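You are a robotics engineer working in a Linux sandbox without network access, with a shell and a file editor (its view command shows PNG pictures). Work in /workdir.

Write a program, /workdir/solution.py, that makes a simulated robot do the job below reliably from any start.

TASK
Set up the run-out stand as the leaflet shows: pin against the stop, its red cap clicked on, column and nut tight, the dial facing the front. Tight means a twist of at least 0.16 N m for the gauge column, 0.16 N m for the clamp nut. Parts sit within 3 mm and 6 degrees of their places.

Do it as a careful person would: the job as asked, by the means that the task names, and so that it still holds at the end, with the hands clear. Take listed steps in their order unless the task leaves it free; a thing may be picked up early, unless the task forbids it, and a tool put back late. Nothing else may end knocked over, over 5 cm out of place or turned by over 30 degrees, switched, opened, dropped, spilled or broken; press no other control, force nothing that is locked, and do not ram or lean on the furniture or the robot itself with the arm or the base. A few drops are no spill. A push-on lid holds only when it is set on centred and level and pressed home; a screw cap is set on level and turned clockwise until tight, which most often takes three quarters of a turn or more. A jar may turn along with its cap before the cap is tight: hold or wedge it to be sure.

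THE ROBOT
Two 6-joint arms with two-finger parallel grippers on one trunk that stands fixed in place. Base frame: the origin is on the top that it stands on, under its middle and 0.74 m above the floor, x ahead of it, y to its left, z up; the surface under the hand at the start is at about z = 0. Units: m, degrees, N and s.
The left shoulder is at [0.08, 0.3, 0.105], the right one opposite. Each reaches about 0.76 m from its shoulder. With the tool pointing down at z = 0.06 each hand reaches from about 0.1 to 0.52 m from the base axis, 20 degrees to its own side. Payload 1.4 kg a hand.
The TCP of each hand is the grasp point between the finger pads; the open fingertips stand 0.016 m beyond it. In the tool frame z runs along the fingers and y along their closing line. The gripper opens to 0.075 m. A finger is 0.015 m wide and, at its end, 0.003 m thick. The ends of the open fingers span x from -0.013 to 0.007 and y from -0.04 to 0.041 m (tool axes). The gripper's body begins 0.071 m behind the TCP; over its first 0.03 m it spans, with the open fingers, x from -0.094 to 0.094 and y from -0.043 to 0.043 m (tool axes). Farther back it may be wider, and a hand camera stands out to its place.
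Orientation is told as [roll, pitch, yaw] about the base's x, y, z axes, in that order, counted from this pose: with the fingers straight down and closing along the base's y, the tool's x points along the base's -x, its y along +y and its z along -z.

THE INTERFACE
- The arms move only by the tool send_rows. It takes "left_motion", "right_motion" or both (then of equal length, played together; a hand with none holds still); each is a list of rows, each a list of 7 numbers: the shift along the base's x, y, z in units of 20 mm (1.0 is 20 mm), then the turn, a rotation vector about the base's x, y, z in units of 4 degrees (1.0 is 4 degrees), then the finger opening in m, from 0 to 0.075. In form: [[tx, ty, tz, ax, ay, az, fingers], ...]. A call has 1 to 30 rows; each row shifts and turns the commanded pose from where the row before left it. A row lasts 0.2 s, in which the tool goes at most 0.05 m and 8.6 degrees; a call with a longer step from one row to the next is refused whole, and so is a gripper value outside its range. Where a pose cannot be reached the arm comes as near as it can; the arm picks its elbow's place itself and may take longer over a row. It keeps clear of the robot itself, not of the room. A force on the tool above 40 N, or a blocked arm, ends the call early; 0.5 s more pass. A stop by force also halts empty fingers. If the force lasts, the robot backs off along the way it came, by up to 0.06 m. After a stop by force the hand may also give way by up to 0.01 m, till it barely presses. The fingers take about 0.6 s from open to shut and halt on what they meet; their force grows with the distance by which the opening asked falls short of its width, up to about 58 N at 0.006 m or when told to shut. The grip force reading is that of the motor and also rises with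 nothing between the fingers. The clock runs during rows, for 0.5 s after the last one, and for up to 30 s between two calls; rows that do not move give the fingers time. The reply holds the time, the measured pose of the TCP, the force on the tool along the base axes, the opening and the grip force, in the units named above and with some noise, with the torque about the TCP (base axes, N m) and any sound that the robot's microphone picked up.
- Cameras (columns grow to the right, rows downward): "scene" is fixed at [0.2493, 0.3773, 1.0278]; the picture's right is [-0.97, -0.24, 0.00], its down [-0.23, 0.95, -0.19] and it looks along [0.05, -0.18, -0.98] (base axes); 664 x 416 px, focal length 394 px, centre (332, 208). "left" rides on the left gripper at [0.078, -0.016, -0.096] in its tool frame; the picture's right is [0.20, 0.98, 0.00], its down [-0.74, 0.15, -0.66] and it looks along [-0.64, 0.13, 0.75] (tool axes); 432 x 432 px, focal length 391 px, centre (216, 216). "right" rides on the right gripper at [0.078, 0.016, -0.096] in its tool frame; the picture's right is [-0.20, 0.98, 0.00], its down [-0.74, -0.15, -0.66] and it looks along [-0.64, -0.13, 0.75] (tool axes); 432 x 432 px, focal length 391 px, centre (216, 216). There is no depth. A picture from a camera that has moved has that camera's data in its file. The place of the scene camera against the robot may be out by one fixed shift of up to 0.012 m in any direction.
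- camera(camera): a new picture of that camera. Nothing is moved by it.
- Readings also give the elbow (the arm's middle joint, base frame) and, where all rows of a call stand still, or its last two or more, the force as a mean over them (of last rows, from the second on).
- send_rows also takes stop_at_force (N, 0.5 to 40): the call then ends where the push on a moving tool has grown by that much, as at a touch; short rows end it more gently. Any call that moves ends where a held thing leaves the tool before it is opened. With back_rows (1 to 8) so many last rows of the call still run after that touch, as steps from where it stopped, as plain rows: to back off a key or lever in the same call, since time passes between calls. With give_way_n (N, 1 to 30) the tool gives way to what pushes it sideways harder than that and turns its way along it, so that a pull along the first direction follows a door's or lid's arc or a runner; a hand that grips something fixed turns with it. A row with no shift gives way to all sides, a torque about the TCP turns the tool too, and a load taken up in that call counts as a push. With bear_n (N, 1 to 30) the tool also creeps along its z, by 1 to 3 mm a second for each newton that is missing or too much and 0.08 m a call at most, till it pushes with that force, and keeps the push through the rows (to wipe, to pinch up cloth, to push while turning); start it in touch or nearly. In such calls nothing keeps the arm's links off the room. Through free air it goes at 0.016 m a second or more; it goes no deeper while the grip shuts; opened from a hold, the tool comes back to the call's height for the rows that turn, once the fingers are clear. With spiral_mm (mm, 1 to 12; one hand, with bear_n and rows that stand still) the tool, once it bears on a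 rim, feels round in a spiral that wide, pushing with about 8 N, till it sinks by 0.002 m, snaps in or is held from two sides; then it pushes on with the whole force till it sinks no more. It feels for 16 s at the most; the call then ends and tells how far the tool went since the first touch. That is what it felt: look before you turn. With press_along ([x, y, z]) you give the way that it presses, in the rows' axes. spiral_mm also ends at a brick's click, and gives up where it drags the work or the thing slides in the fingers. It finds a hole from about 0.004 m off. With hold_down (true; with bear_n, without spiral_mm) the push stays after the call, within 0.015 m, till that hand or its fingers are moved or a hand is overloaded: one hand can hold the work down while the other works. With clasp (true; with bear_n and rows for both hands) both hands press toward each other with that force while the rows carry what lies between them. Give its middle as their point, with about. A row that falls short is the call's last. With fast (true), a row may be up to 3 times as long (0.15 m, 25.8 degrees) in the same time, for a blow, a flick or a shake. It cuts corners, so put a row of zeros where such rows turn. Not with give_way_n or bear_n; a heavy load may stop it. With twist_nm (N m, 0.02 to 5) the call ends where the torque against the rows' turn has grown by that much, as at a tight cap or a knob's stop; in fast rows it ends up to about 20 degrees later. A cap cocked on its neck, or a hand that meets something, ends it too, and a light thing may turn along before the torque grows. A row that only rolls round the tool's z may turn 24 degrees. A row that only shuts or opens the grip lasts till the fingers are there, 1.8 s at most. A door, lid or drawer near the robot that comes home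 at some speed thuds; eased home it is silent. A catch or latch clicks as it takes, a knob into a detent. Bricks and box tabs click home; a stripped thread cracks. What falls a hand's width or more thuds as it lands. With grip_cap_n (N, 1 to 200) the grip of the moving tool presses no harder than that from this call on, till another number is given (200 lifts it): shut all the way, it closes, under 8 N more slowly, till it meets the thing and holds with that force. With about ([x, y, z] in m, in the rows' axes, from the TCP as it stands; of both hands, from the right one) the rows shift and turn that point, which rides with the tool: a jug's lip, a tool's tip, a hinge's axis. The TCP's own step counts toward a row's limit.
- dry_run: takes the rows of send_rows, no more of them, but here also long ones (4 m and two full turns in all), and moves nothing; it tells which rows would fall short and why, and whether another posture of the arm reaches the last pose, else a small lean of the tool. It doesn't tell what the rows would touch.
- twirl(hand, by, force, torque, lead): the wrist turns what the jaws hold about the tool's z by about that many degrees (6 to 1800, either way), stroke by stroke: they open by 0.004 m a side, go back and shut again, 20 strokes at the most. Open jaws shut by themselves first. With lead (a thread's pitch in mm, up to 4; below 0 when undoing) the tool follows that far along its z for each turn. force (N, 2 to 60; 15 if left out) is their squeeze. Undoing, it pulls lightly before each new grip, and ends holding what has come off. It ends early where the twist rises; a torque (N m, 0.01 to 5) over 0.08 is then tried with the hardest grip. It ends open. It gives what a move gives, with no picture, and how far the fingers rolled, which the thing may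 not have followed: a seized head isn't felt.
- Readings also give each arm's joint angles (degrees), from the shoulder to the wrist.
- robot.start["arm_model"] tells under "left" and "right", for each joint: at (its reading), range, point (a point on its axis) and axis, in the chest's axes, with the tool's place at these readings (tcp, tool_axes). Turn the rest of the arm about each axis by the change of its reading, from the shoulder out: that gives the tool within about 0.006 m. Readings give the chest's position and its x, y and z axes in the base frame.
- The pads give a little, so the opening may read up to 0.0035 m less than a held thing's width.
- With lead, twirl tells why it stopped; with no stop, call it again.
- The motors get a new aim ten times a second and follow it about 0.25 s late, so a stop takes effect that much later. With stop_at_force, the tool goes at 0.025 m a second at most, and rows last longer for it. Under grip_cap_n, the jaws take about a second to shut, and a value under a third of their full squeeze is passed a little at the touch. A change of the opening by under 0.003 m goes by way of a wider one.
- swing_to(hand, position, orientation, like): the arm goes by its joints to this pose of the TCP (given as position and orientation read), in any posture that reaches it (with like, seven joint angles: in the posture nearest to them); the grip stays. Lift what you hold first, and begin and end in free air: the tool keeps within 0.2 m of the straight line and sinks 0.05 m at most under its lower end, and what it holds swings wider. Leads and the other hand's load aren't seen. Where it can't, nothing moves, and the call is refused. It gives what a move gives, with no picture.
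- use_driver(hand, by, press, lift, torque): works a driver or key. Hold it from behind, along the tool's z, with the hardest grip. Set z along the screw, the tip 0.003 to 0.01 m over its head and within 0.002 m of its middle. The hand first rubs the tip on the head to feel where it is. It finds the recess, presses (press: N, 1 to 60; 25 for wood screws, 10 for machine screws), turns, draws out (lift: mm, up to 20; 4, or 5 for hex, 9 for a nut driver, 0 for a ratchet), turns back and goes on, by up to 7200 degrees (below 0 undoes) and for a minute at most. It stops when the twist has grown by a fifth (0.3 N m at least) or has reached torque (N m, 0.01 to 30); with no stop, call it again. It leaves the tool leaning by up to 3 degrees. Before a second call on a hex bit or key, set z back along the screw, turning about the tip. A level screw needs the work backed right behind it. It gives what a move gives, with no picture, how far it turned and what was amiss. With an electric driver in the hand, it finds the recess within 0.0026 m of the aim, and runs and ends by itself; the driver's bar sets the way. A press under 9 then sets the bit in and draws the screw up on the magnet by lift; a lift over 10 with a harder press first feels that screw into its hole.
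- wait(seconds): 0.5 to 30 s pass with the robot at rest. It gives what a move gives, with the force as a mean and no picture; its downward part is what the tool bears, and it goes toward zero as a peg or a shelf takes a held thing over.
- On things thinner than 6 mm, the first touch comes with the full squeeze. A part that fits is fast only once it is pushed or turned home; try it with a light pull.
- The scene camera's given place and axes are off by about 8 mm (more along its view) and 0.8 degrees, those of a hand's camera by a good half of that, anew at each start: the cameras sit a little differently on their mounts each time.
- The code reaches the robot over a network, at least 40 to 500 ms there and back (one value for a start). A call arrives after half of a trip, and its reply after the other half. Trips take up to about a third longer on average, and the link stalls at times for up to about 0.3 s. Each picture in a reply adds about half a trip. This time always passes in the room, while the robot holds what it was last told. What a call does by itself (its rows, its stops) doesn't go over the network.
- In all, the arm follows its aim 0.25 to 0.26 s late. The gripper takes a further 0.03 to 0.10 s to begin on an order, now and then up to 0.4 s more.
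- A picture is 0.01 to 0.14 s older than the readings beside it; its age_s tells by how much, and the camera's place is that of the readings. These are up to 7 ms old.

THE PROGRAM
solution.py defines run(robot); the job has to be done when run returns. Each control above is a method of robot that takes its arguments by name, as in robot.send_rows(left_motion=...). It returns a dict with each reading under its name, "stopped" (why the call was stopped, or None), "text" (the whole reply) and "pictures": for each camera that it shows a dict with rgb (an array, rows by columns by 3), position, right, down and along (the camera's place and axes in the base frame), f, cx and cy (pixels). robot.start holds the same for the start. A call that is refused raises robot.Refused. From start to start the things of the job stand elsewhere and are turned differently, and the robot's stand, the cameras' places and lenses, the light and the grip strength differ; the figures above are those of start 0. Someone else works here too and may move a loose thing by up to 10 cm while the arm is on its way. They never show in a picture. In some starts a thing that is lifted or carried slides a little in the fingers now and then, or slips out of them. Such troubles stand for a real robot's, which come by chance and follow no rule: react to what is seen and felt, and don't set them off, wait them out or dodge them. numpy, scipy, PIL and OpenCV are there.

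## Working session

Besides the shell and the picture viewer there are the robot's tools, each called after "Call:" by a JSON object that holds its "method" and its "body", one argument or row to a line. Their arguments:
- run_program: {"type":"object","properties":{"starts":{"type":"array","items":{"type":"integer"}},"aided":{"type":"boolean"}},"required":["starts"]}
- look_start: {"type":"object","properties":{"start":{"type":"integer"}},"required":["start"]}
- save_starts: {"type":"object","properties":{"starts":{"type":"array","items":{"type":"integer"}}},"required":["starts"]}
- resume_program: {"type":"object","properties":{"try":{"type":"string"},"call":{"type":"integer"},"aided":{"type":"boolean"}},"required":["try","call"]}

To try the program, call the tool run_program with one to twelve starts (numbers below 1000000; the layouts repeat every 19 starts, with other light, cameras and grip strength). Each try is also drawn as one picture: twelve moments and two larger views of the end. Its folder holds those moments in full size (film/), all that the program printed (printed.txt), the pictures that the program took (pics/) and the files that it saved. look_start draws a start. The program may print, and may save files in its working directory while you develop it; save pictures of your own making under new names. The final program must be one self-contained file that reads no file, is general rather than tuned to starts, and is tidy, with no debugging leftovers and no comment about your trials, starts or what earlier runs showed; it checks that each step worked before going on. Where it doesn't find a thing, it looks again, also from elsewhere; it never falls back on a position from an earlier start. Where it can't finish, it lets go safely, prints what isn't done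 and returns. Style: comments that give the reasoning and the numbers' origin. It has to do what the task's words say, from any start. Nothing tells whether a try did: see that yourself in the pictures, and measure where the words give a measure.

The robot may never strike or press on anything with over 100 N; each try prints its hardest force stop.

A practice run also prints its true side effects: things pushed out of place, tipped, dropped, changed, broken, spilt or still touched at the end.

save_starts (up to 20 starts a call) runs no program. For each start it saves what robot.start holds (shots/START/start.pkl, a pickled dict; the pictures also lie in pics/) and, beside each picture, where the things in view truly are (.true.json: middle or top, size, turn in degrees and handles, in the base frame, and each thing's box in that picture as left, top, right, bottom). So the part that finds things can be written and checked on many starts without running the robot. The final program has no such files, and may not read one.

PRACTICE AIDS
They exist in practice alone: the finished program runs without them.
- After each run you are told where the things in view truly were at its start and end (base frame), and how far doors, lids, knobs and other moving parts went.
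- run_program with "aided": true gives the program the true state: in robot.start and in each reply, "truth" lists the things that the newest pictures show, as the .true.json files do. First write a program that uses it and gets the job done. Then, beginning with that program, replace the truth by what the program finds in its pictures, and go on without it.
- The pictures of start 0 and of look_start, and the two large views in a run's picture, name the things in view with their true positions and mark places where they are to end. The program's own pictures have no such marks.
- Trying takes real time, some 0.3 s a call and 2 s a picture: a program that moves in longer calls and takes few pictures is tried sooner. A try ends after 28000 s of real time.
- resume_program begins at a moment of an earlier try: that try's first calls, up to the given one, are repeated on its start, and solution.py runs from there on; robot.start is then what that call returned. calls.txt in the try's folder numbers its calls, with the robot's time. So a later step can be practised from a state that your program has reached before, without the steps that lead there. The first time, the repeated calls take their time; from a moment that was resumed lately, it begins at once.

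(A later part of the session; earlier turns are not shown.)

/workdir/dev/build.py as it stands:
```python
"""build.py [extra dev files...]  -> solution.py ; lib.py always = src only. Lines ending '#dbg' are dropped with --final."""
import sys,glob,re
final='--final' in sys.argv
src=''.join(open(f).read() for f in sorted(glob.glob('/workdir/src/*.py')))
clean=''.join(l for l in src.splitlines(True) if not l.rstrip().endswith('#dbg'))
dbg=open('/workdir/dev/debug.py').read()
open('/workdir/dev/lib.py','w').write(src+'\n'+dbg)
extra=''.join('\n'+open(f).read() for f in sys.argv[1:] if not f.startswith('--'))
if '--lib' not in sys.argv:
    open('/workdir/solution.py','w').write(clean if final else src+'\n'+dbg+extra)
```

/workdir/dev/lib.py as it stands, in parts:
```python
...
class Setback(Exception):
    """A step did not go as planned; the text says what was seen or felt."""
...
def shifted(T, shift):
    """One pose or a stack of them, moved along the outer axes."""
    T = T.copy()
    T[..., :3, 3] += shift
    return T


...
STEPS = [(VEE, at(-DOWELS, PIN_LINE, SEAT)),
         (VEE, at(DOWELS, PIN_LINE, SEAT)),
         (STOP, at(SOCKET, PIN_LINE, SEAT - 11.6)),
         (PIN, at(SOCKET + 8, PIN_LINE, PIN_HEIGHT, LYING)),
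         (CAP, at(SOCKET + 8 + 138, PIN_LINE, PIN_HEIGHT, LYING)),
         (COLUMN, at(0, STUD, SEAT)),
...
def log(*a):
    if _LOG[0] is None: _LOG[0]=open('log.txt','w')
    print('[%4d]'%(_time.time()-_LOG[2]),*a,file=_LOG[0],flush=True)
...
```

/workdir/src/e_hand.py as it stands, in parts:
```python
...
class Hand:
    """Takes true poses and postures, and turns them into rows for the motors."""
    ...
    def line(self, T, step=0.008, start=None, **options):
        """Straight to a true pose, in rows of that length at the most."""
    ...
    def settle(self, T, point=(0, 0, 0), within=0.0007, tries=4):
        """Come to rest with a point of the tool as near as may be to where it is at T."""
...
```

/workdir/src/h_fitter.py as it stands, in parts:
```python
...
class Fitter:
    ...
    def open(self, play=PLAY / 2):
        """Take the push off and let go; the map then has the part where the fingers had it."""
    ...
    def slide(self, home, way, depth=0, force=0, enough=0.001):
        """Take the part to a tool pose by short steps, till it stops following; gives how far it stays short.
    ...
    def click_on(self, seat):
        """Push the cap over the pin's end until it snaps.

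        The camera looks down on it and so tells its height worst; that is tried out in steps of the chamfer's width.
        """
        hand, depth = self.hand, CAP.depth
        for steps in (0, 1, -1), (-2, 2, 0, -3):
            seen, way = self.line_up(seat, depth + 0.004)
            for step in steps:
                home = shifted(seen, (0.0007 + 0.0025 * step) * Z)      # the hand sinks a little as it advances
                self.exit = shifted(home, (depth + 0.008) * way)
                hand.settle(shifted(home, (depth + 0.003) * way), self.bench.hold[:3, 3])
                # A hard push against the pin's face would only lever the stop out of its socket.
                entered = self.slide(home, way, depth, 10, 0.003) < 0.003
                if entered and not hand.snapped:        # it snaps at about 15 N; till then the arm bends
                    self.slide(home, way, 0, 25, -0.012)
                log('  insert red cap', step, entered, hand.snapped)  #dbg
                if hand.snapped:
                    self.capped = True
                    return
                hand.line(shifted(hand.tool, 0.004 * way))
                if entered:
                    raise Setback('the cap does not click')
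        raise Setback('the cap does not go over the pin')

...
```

View /workdir/tmp/m2.png

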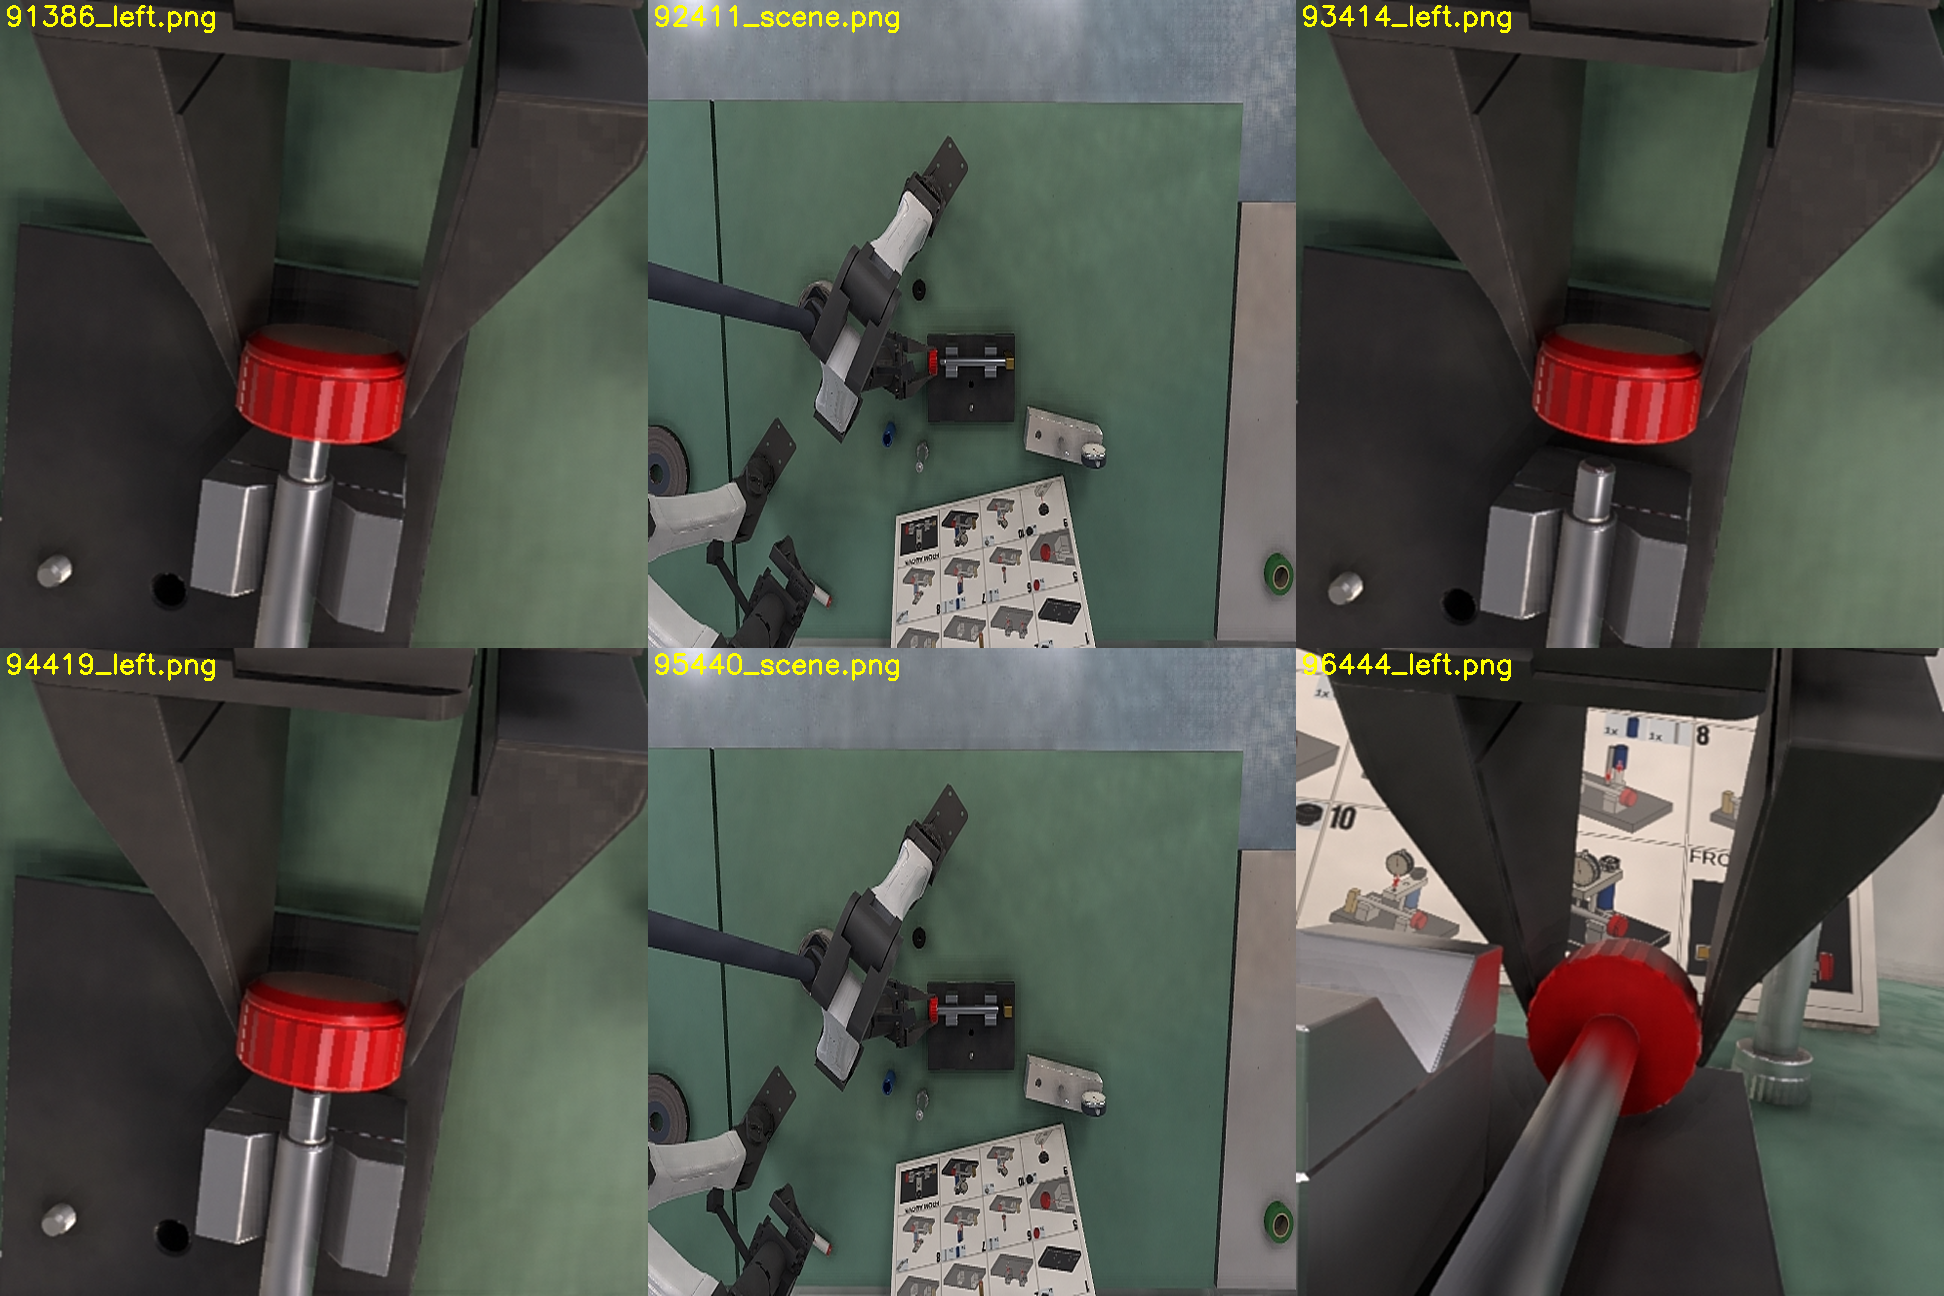

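```bash
cd /workdir; cat > solution.py <<'EOF'
def run(robot):
    def st(tag, r):
        print(tag, *[r.get('left_' + k, '') for k in ('position', 'contact_force')], r.get('heard'), r['stopped'])
    st('start', robot.start)
    for i in range(3):
        st('back', robot.send_rows(left_motion=[[-0.1, -0.1, 0, 0, 0, 0, 0]] * 2))
EOF
sed -n 405,465p src/h_fitter.py; grep -n "def withdraw" -A30 src/h_fitter.py
```

```text
                first, last = shifted(first, fix), shifted(last, fix)
                log('   fix', fix / MM, bool(match))  #dbg
                hand.line(shifted(first, 0.003 * Z), 0.004)
                hand.settle(first, within=0.001, tries=2)
                with contextlib.suppress(Setback):      # as far as it will go
                    hand.line(last, 0.003, stop_at_force=25)
                bench.enter(thing, lying, doubt(10, 10))
                self.exit = shifted(hand.tool @ BACK, 0.008 * unit(first[:3, 3] - last[:3, 3]))
                self.withdraw()
                return True
        return False

    def line_up(self, seat, gap):
        """Hold the part at a gap before its place, by sight; gives the tool's pose at home and the way out."""
        bench, hand, kind = self.bench, self.hand, self.bench.held.kind
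        for _ in range(5):
            view = hand.look()
            self.check_hold(view)
            plate = self.plate_here(view)
            home, way = plate @ seat @ inv(bench.hold), plate[:3, :3] @ kind.way
            near = shifted(home, gap * way)
            miss = difference(hand.tool @ bench.hold, near @ bench.hold)
            log('  miss', six(miss))  #dbg
            if np.linalg.norm(miss[3:]) > 12 * DEG or not bench.space(loaded=False).cost(np.array([[near]]))[0] < np.inf:
                raise Setback('the %s has turned in the fingers' % kind.name)
            if np.linalg.norm(miss[:2]) > HOVER + 0.004:        # hanging lower than it should, it may have caught on an edge
                hand.line(shifted(hand.tool, (max(miss[2], 0) + HOVER) * Z), 0.004)
            hand.settle(near, bench.hold[:3, 3])
            if np.linalg.norm(miss[:3]) < 0.0015:
                break
        return home, way

    def insert(self, seat):
        """Put the held part into its place, or onto the start of its thread; gives the tool's pose at home."""
        bench, hand, kind = self.bench, self.hand, self.bench.held.kind
        enough = kind.depth + 0.001 if kind in SCREWED else 0.0015      # a thread begins up to 7 mm before the seat

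        def seen_short():       # a part that is pushed hard may slide in the fingers, so their pose does not tell
            self.check_hold(hand.look())
            return (hand.tool @ bench.hold - pose)[:3, 3] @ way

        for attempt in range(4):
            home, way = self.line_up(seat, kind.depth + 0.004)
            self.exit, pose = shifted(home, (kind.depth + 0.008) * way), home @ bench.hold
            short = self.slide(home, way, kind.depth, 15, enough)
            if short > enough:
                short = seen_short()
            if short > max(enough, 0.004) and attempt % 2:      # sight has failed twice: feel for the hole
                hand.line(hand.tool)
                hand.send([hand.aim] * 3, bear_n=10, spiral_mm=3, press_along=(-way).tolist())
                home = shifted(hand.tool, -((hand.tool @ bench.hold - pose)[:3, 3] @ way) * way)
                self.slide(home, way, kind.depth, 15, enough)
                short = seen_short()
            log('  insert', kind.name, attempt, 'short %.1f' % (short / MM), hand.snapped)  #dbg
            if short < enough + 0.0005:
                return pose @ inv(bench.hold)
            hand.line(hand.tool)
            self.exit = shifted(hand.tool, max(0.004, kind.depth + 0.008 - short) * way)
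            self.withdraw()
        raise Setback('the %s does not go into its place' % kind.name)

176:    def withdraw(self):
177-        exit, self.exit = self.exit, None
178-        if exit is not None:
179-            self.hand.line(exit, 0.006)
180-        self.hand.resume()
181-
182-    def grasp(self, thing, picks, out):
183-        """Close the fingers on a part, by the first of the picks that the arm can get to."""
184-        bench, hand = self.bench, self.hand
185-        bench.watch()
186-        for grip, turn, play in picks:
187-            T, gap = bench.pose(thing) @ turn @ grip.pose, min(OPEN, grip.width + play)
188-            space, hand.opening = bench.space(max(gap, hand.gap)), gap
189-            if space.go(T @ BACK, then=[shifted(T, out), T]):
190-                break
191-        else:
192-            raise Cornered(thing)
193-        log(' pick', thing.kind.name, show(grip.pose), (hand.q / DEG).round())  #dbg
194-        just_found, self.looked_for = thing is self.looked_for, None
195-        least = bench.GOOD - 0.05 if just_found else bench.SURE
196-        for _ in range(3):
197-            view = hand.look()
198-            unseen = [holder for holder in bench.loose(HOLDER) if bench.sunk(thing) and not bench.sight(view, holder)]
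199-            if bench.sunk(thing) and not unseen:
200-                least = bench.FAINT     # upright steel mirrors the mat, but the holder tells where it is
201-            view = bench.unexplained(view, thing)
202-            match = bench.sight(view, thing, least) or bench.sight(view, thing, bench.SURE, 7)
203-            if not match and thing.kind is COLUMN:      # its shaft mirrors the mat, and nothing near fits better
204-                match = bench.sight(view, thing)
205-            if not match and not (just_found and bench.hidden(view, thing)):
206-                raise Missing([*unseen, thing][0])
```

Call:
{"method": "resume_program", "body": {
  "try": "045_start2001",
  "call": 409,
  "aided": true
}}

```text
start 2001: the program ran to its end; ended at 498 s after 3 calls; force stops 0; side effects: ro knob is still touched; picture: runs/046_start2001/film.png
truly, at the start (base frame, m): stand base middle [0.318, 0.183, 0.016], turned -135.0 degrees; vee block middle [0.358, 0.395, 0.02], turned -108.0 degrees; vee block middle [0.441, 0.372, 0.02], turned -24.0 degrees; end stop middle [0.433, 0.53, 0.031], turned -110.0 degrees; stepped test pin middle [0.486, 0.24, 0.083], turned -144.0 degrees; guide rod middle [0.53, 0.272, 0.065], turned -144.0 degrees; height sleeve middle [0.238, -0.017, 0.025], turned -151.0 degrees; gauge arm middle [0.059, 0.104, 0.008], turned 109.0 degrees; dial gauge middle [0.587, 0.313, 0.061], turned -132.0 degrees; turning cap middle [0.121, 0.0, 0.009], turned -148.0 degrees; gauge column middle [0.316, 0.017, 0.045], turned -161.0 degrees; clamp nut middle [0.137, 0.19, 0.01], turned -135.0 degrees; marker pen middle [0.262, -0.346, 0.009], turned -165.0 degrees; gauge holder middle [0.536, 0.276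, 0.023], turned -144.0 degrees; leaflet middle [0.545, 0.007, 0.133], turned -126.0 degrees
truly, at the end (base frame, m): stand base middle [0.318, 0.183, 0.016], turned -135.0 degrees; vee block middle [0.325, 0.239, 0.043], turned -135.0 degrees; vee block middle [0.262, 0.175, 0.043], turned 46.0 degrees; end stop middle [0.353, 0.267, 0.042], turned -135.0 degrees; stepped test pin middle [0.287, 0.2, 0.06], turned 136.0 degrees; guide rod middle [0.53, 0.272, 0.065], turned -144.0 degrees; height sleeve middle [0.238, -0.017, 0.025], turned -151.0 degrees; dial gauge middle [0.587, 0.313, 0.061], turned -133.0 degrees; turning cap middle [0.237, 0.149, 0.059], turned 135.0 degrees; gauge column middle [0.316, 0.017, 0.045], turned -161.0 degrees; clamp nut middle [0.137, 0.19, 0.01], turned -135.0 degrees; marker pen middle [0.262, -0.346, 0.009], turned -165.0 degrees; leaflet middle [0.545, 0.007, 0.133], turned -126.0 degrees; gauge holder middle [0.536, 0.276, 0.023], turned -144.0 degrees; worn wheel middle [-0.12, -0.474, 0.007], turned -135.0 degrees
start [0.2393, 0.1596, 0.0584] [-2.2, -1.4, 0.5] snap None
back [0.2359, 0.156, 0.0586] [0.6, 1.9, -0.2] None None
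back [0.2322, 0.1525, 0.0585] [0.3, 2.5, 0.2] None None
back [0.2279, 0.1486, 0.0582] [1.7, 1.9, 0.1] None None
```

```bash
cd /workdir; python - <<'EOF'
s=open('src/h_fitter.py').read()
a=s.index("                self.exit = shifted(home, (depth + 0.008) * way)\n                hand.settle(shifted(home, (depth + 0.003)"); b=s.index("        raise Setback('the cap does not go over the pin')")
s=s[:a]+'''                near, self.exit = (shifted(home, (depth + gap) * way) for gap in (0.003, 0.008))
                hand.settle(near, self.bench.hold[:3, 3])
                # A hard push against the pin's face would only lever the stop out of its socket.
                entered = self.slide(home, way, depth, 10, 0.003) < 0.003
                if entered and not hand.snapped:        # it snaps at about 15 N; till then the arm bends
                    self.slide(home, way, 0, 25, -0.012)
                log('  insert red cap', step, entered, hand.snapped)  #dbg
                self.capped = hand.snapped
                if not self.capped:
                    hand.line(shifted(hand.tool, 0.004 * way))
                    hand.line(near, 0.004)
                    self.capped = hand.snapped
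                    if self.capped:     # it has snapped only as the push eased, and drawn the pin along
                        self.slide(home, way, depth, 5, -0.003)
                if self.capped:
                    return
                if entered:
                    raise Setback('the cap does not click')
'''+s[b:]
open('src/h_fitter.py','w').write(s)
open('dev/x_late.py','w').write('''
# dev only: the snap is reported only once the push eases
STEPS[:]=STEPS[:5]
_press,_line=Hand.press,Hand.line
def _p(self,*a,**k):
    _press(self,*a,**k)
    if self.snapped: self._late,self.snapped=True,False
def _l(self,*a,**k):
    r=_line(self,*a,**k)
    if getattr(self,'_late',False): self._late,self.snapped=False,True; log('LATE SNAP')
    return r
Hand.press,Hand.line=_p,_l
''')
EOF
grep -n "def line" -A14 src/e_hand.py; grep -n "def take" -A50 src/h_fitter.py; python dev/build.py dev/x_late.py; python -m py_compile solution.py
```

```text
125:    def line(self, T, step=0.008, start=None, **options):
126-        """Straight to a true pose, in rows of that length at the most."""
127-        start = self.tool if start is None else start
128-        way = difference(start, T)
129-        count = int(max(np.linalg.norm(way[:3]), 0.2 * np.linalg.norm(way[3:])) / step) + 1
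130-        postures = self.survey.motor_joints(np.array([moved(start, way * (i + 1) / count) for i in range(count)]))
131-        if np.isnan(postures).any():
132-            raise Setback('the way leads out of reach')
133-        self.must(postures, **options)
134-
135-    def settle(self, T, point=(0, 0, 0), within=0.0007, tries=4):
136-        """Come to rest with a point of the tool as near as may be to where it is at T."""
137-        self.line(T)
138-        want, goal = self.survey.motor_joints(T), apply(T, point)
139-        for _ in range(tries):
677:    def take(self, thing, goal):
678-        """Get a part into the hand, with a grip that serves at its place; False if it was finished where it sat."""
679-        bench, hand, kind = self.bench, self.hand, thing.kind
680-        for _ in range(6):
681-            start, away = Place(bench.pose(thing), Z, bench.sunk(thing)), difference(goal.pose, bench.pose(thing))[:3]
682-            along = away @ goal.way
683-            partly_in = np.linalg.norm(away - along * goal.way) < 0.012 and -0.006 < along < goal.depth + 0.004
684-            if partly_in:
685-                start = Place(start.pose, goal.way, goal.depth - along)
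686-            rests, picks = Planner(bench, thing, kind.grips).first_leg(start, goal)
687-            self.grasp(thing, picks, (start.depth + HOVER) * start.way)
688-            if partly_in and kind in SCREWED and self.on_thread():
689-                self.screw(frame(about(Z, bearing(bench.pose(thing)[:3, 0])), [*bench.pose(thing)[:2, 3], goal.pose[2, 3]]))
690-                return False
691-            if partly_in and kind is DIAL and along < 0.003 and alike(kind, start.pose, goal.pose, 0.022):
692-                self.centre(goal.pose @ inv(bench.hold))
693-                return False
694-            if start.depth and not partly_in:
695-                self.draw_out(start.depth)
696-            self.withdraw()
697-            if kind is ROD and start.depth:     # close over its hole, the rim would be taken for its foot
698-                bench.space().go(shifted(hand.tool, 0.03 * Z))
699-            for _ in range(3):      # what has run through the fingers may still stand in its hole
700-                self.check_hold(hand.look())
701-                lag = start.depth + HOVER - (bench.pose(thing) - start.pose)[:3] @ [*kind.middle, 1] @ start.way
702-                log('  lag %.1f' % (lag / MM))  #dbg
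703-                if lag < 0.7 * HOVER:
704-                    break
705-                hand.line(shifted(hand.tool, lag * start.way), 0.006)
706-            if rests == []:
707-                return True
708-            self.set_down(bench.rests(thing) if rests is None else rests)
709-        raise Setback('no grip serves for the ' + kind.name)
710-
711-    def fit(self, thing, seat):
712-        """Get a part to its seat, from wherever it lies or from the hand."""
713-        bench, hand, kind = self.bench, self.hand, thing.kind
714-        if kind is DIAL and not bench.held:     # the nut has dragged the gauge arm round
715-            arm = bench.gauge_arm()
716-            seen = self.locate(arm, arm.seat)
717-            arm.seat = arm.seat if seen is None else seen
718-        out, *across = (inv(bench.pose(bench.plate)) @ bench.pose(thing) - seat)[:3, 3]
719-        if self.capped and kind in (PIN, CAP) and not bench.held and -0.004 < out < 0.04 and np.hypot(*across) < 0.005:
720-            self.push_home(max(out, 0))
721-        elif bench.held or self.take(thing, self.goal(kind, seat)):
722-            # The pin comes down clear of the stop, the dial where the gauge arm's hole is; then they are moved across.
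723-            aside = bench.swing() if kind is DIAL else 0.003 * (kind is PIN)
724-            seat = seat @ self.bring([self.goal(kind, shifted(seat, aside * X))], True)[1]
725-            home = self.click_on(seat) if kind is CAP else self.insert(shifted(seat, aside * X))
726-            along = bench.pose(bench.plate)[:3, 0]
727-            if kind in SCREWED:
```

Call:
{"method": "run_program", "body": {
  "starts": [2001,53,71,72],
  "aided": true
}}

```text
start 2001: the program ran to its end; ended at 449 s after 221 calls; force stops 0; side effects: none; picture: runs/047_start2001/film.png
truly, at the start (base frame, m): stand base middle [0.318, 0.183, 0.016], turned -135.0 degrees; vee block middle [0.358, 0.395, 0.02], turned -108.0 degrees; vee block middle [0.441, 0.372, 0.02], turned -24.0 degrees; end stop middle [0.433, 0.53, 0.031], turned -110.0 degrees; stepped test pin middle [0.486, 0.24, 0.083], turned -144.0 degrees; guide rod middle [0.53, 0.272, 0.065], turned -144.0 degrees; height sleeve middle [0.238, -0.017, 0.025], turned -151.0 degrees; gauge arm middle [0.059, 0.104, 0.008], turned 109.0 degrees; dial gauge middle [0.587, 0.313, 0.061], turned -132.0 degrees; turning cap middle [0.121, 0.0, 0.009], turned -148.0 degrees; gauge column middle [0.316, 0.017, 0.045], turned -161.0 degrees; clamp nut middle [0.137, 0.19, 0.01], turned -135.0 degrees; marker pen middle [0.262, -0.346, 0.009], turned -165.0 degrees; gauge holder middle [0.536, 0.276, 0.023], turned -144.0 degrees; leaflet middle [0.545, 0.007, 0.133], turned -126.0 degrees
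truly, at the end (base frame, m): stand base middle [0.318, 0.183, 0.016], turned -135.0 degrees; vee block middle [0.358, 0.395, 0.02], turned -108.0 degrees; vee block middle [0.441, 0.372, 0.02], turned -24.0 degrees; end stop middle [0.433, 0.53, 0.031], turned -110.0 degrees; stepped test pin middle [0.478, 0.242, 0.083], turned -138.0 degrees; guide rod middle [0.515, 0.281, 0.065], turned -137.0 degrees; height sleeve middle [0.238, -0.017, 0.025], turned -151.0 degrees; gauge arm middle [0.059, 0.104, 0.008], turned 109.0 degrees; dial gauge middle [0.563, 0.333, 0.061], turned -121.0 degrees; turning cap middle [0.121, 0.0, 0.009], turned -148.0 degrees; gauge column middle [0.316, 0.017, 0.045], turned -161.0 degrees; clamp nut middle [0.137, 0.19, 0.01], turned -135.0 degrees; marker pen middle [0.262, -0.346, 0.009], turned -165.0 degrees; worn wheel middle [-0.12, -0.474, 0.007], turned -135.0 degrees; gauge holder middle [0.521, 0.287, 0.023], turned -133.0 degrees
the dial gauge is not to be found
Not in place: vee block, vee block, end stop, test pin, red cap

start 53: the program ran to its end; ended at 871 s after 476 calls; force stops 0; side effects: none; picture: runs/047_start53/film.png
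truly, at the start (base frame, m): stand base middle [0.365, -0.149, 0.016], turned -48.0 degrees; vee block middle [0.213, -0.229, 0.02], turned -9.0 degrees; vee block middle [0.163, -0.124, 0.02], turned 76.0 degrees; end stop middle [0.049, -0.094, 0.031], turned -35.0 degrees; stepped test pin middle [0.232, 0.002, 0.083], turned -45.0 degrees; guide rod middle [0.194, 0.04, 0.065], turned -45.0 degrees; height sleeve middle [0.63, -0.307, 0.025], turned -66.0 degrees; gauge arm middle [0.438, -0.457, 0.008], turned -172.0 degrees; dial gauge middle [0.144, 0.09, 0.061], turned -33.0 degrees; turning cap middle [0.411, -0.339, 0.009], turned -65.0 degrees; gauge column middle [0.522, -0.219, 0.045], turned -48.0 degrees; clamp nut middle [0.466, -0.309, 0.01], turned -33.0 degrees; gauge holder middle [0.188, 0.046, 0.023], turned -45.0 degrees; leaflet middle [0.547, -0.034, 0.133], turned -45.0 degrees
truly, at the end (base frame, m): stand base middle [0.365, -0.149, 0.016], turned -48.0 degrees; vee block middle [0.31, -0.138, 0.043], turned -48.0 degrees; vee block middle [0.371, -0.205, 0.043], turned -47.0 degrees; end stop middle [0.282, -0.108, 0.042], turned -138.0 degrees; stepped test pin middle [0.338, -0.168, 0.059], turned -138.0 degrees; guide rod middle [0.194, 0.04, 0.065], turned -45.0 degrees; height sleeve middle [0.63, -0.307, 0.025], turned -66.0 degrees; gauge arm middle [0.438, -0.457, 0.008], turned -172.0 degrees; dial gauge middle [0.144, 0.09, 0.061], turned -33.0 degrees; turning cap middle [0.386, -0.221, 0.059], turned 42.0 degrees; gauge column middle [0.522, -0.219, 0.045], turned -48.0 degrees; clamp nut middle [0.466, -0.309, 0.01], turned -33.0 degrees; gauge holder middle [0.188, 0.046, 0.023], turned -45.0 degrees; leaflet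 middle [0.547, -0.034, 0.133], turned -45.0 degrees
vee block: the part has slipped out of the fingers
The stand is set up.

start 71: the program ran to its end; ended at 833 s after 567 calls; force stops 0; side effects: none; picture: runs/047_start71/film.png
truly, at the start (base frame, m): stand base middle [0.358, -0.204, 0.016], turned -34.0 degrees; vee block middle [0.26, -0.072, 0.02], turned -40.0 degrees; vee block middle [0.168, -0.08, 0.02], turned 75.0 degrees; end stop middle [0.03, -0.104, 0.031], turned -36.0 degrees; stepped test pin middle [0.228, 0.005, 0.083], turned -51.0 degrees; guide rod middle [0.194, 0.047, 0.065], turned -51.0 degrees; height sleeve middle [0.579, -0.399, 0.025], turned -70.0 degrees; gauge arm middle [0.352, -0.438, 0.008], turned -138.0 degrees; dial gauge middle [0.15, 0.102, 0.061], turned -39.0 degrees; turning cap middle [0.411, -0.392, 0.009], turned -64.0 degrees; gauge column middle [0.537, -0.259, 0.045], turned -60.0 degrees; clamp nut middle [0.467, -0.351, 0.01], turned -52.0 degrees; gauge holder middle [0.189, 0.053, 0.023], turned -51.0 degrees; leaflet middle [0.632, -0.048, 0.133], turned -59.0 degrees
truly, at the end (base frame, m): stand base middle [0.358, -0.204, 0.016], turned -34.0 degrees; vee block middle [0.302, -0.207, 0.043], turned -34.0 degrees; vee block middle [0.377, -0.257, 0.043], turned -34.0 degrees; end stop middle [0.268, -0.184, 0.042], turned -124.0 degrees; stepped test pin middle [0.336, -0.23, 0.059], turned -124.0 degrees; guide rod middle [0.194, 0.047, 0.065], turned -51.0 degrees; height sleeve middle [0.579, -0.399, 0.025], turned -70.0 degrees; gauge arm middle [0.352, -0.438, 0.008], turned -138.0 degrees; dial gauge middle [0.15, 0.102, 0.061], turned -39.0 degrees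; turning cap middle [0.396, -0.27, 0.059], turned 56.0 degrees; gauge column middle [0.537, -0.259, 0.045], turned -60.0 degrees; clamp nut middle [0.467, -0.351, 0.01], turned -52.0 degrees; gauge holder middle [0.189, 0.054, 0.023], turned -51.0 degrees
red cap: the part has slipped out of the fingers
red cap: the red cap has turned in the fingers
The stand is set up.

start 72: the program ran to its end; ended at 668 s after 502 calls; force stops 0; side effects: none; picture: runs/047_start72/film.png
truly, at the start (base frame, m): stand base middle [0.365, -0.149, 0.016], turned -48.0 degrees; vee block middle [0.213, -0.229, 0.02], turned -9.0 degrees; vee block middle [0.163, -0.124, 0.02], turned 76.0 degrees; end stop middle [0.049, -0.094, 0.031], turned -35.0 degrees; stepped test pin middle [0.232, 0.002, 0.083], turned -45.0 degrees; guide rod middle [0.194, 0.04, 0.065], turned -45.0 degrees; height sleeve middle [0.63, -0.307, 0.025], turned -66.0 degrees; gauge arm middle [0.438, -0.457, 0.008], turned -172.0 degrees; dial gauge middle [0.144, 0.09, 0.061], turned -33.0 degrees; turning cap middle [0.411, -0.339, 0.009], turned -65.0 degrees; clamp nut middle [0.466, -0.309, 0.01], turned -33.0 degrees; gauge holder middle [0.188, 0.046, 0.023], turned -45.0 degrees; leaflet middle [0.547, -0.034, 0.133], turned -45.0 degrees
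truly, at the end (base frame, m): stand base middle [0.365, -0.149, 0.016], turned -48.0 degrees; vee block middle [0.31, -0.138, 0.043], turned -48.0 degrees; vee block middle [0.37, -0.205, 0.043], turned -48.0 degrees; end stop middle [0.282, -0.108, 0.042], turned -138.0 degrees; stepped test pin middle [0.338, -0.169, 0.06], turned -138.0 degrees; guide rod middle [0.194, 0.04, 0.065], turned -45.0 degrees; height sleeve middle [0.63, -0.307, 0.025], turned -66.0 degrees; gauge arm middle [0.438, -0.457, 0.008], turned -172.0 degrees; dial gauge middle [0.144, 0.09, 0.061], turned -33.0 degrees; turning cap middle [0.386, -0.222, 0.06], turned -138.0 degrees; gauge column middle [0.522, -0.219, 0.045], turned -48.0 degrees; clamp nut middle [0.466, -0.309, 0.01], turned -33.0 degrees; gauge holder middle [0.188, 0.046, 0.023], turned -45.0 degrees; insulating tape middle [0.057, 0.594, 0.01], turned -45.0 degrees
red cap: the cap does not click
The stand is set up.
```

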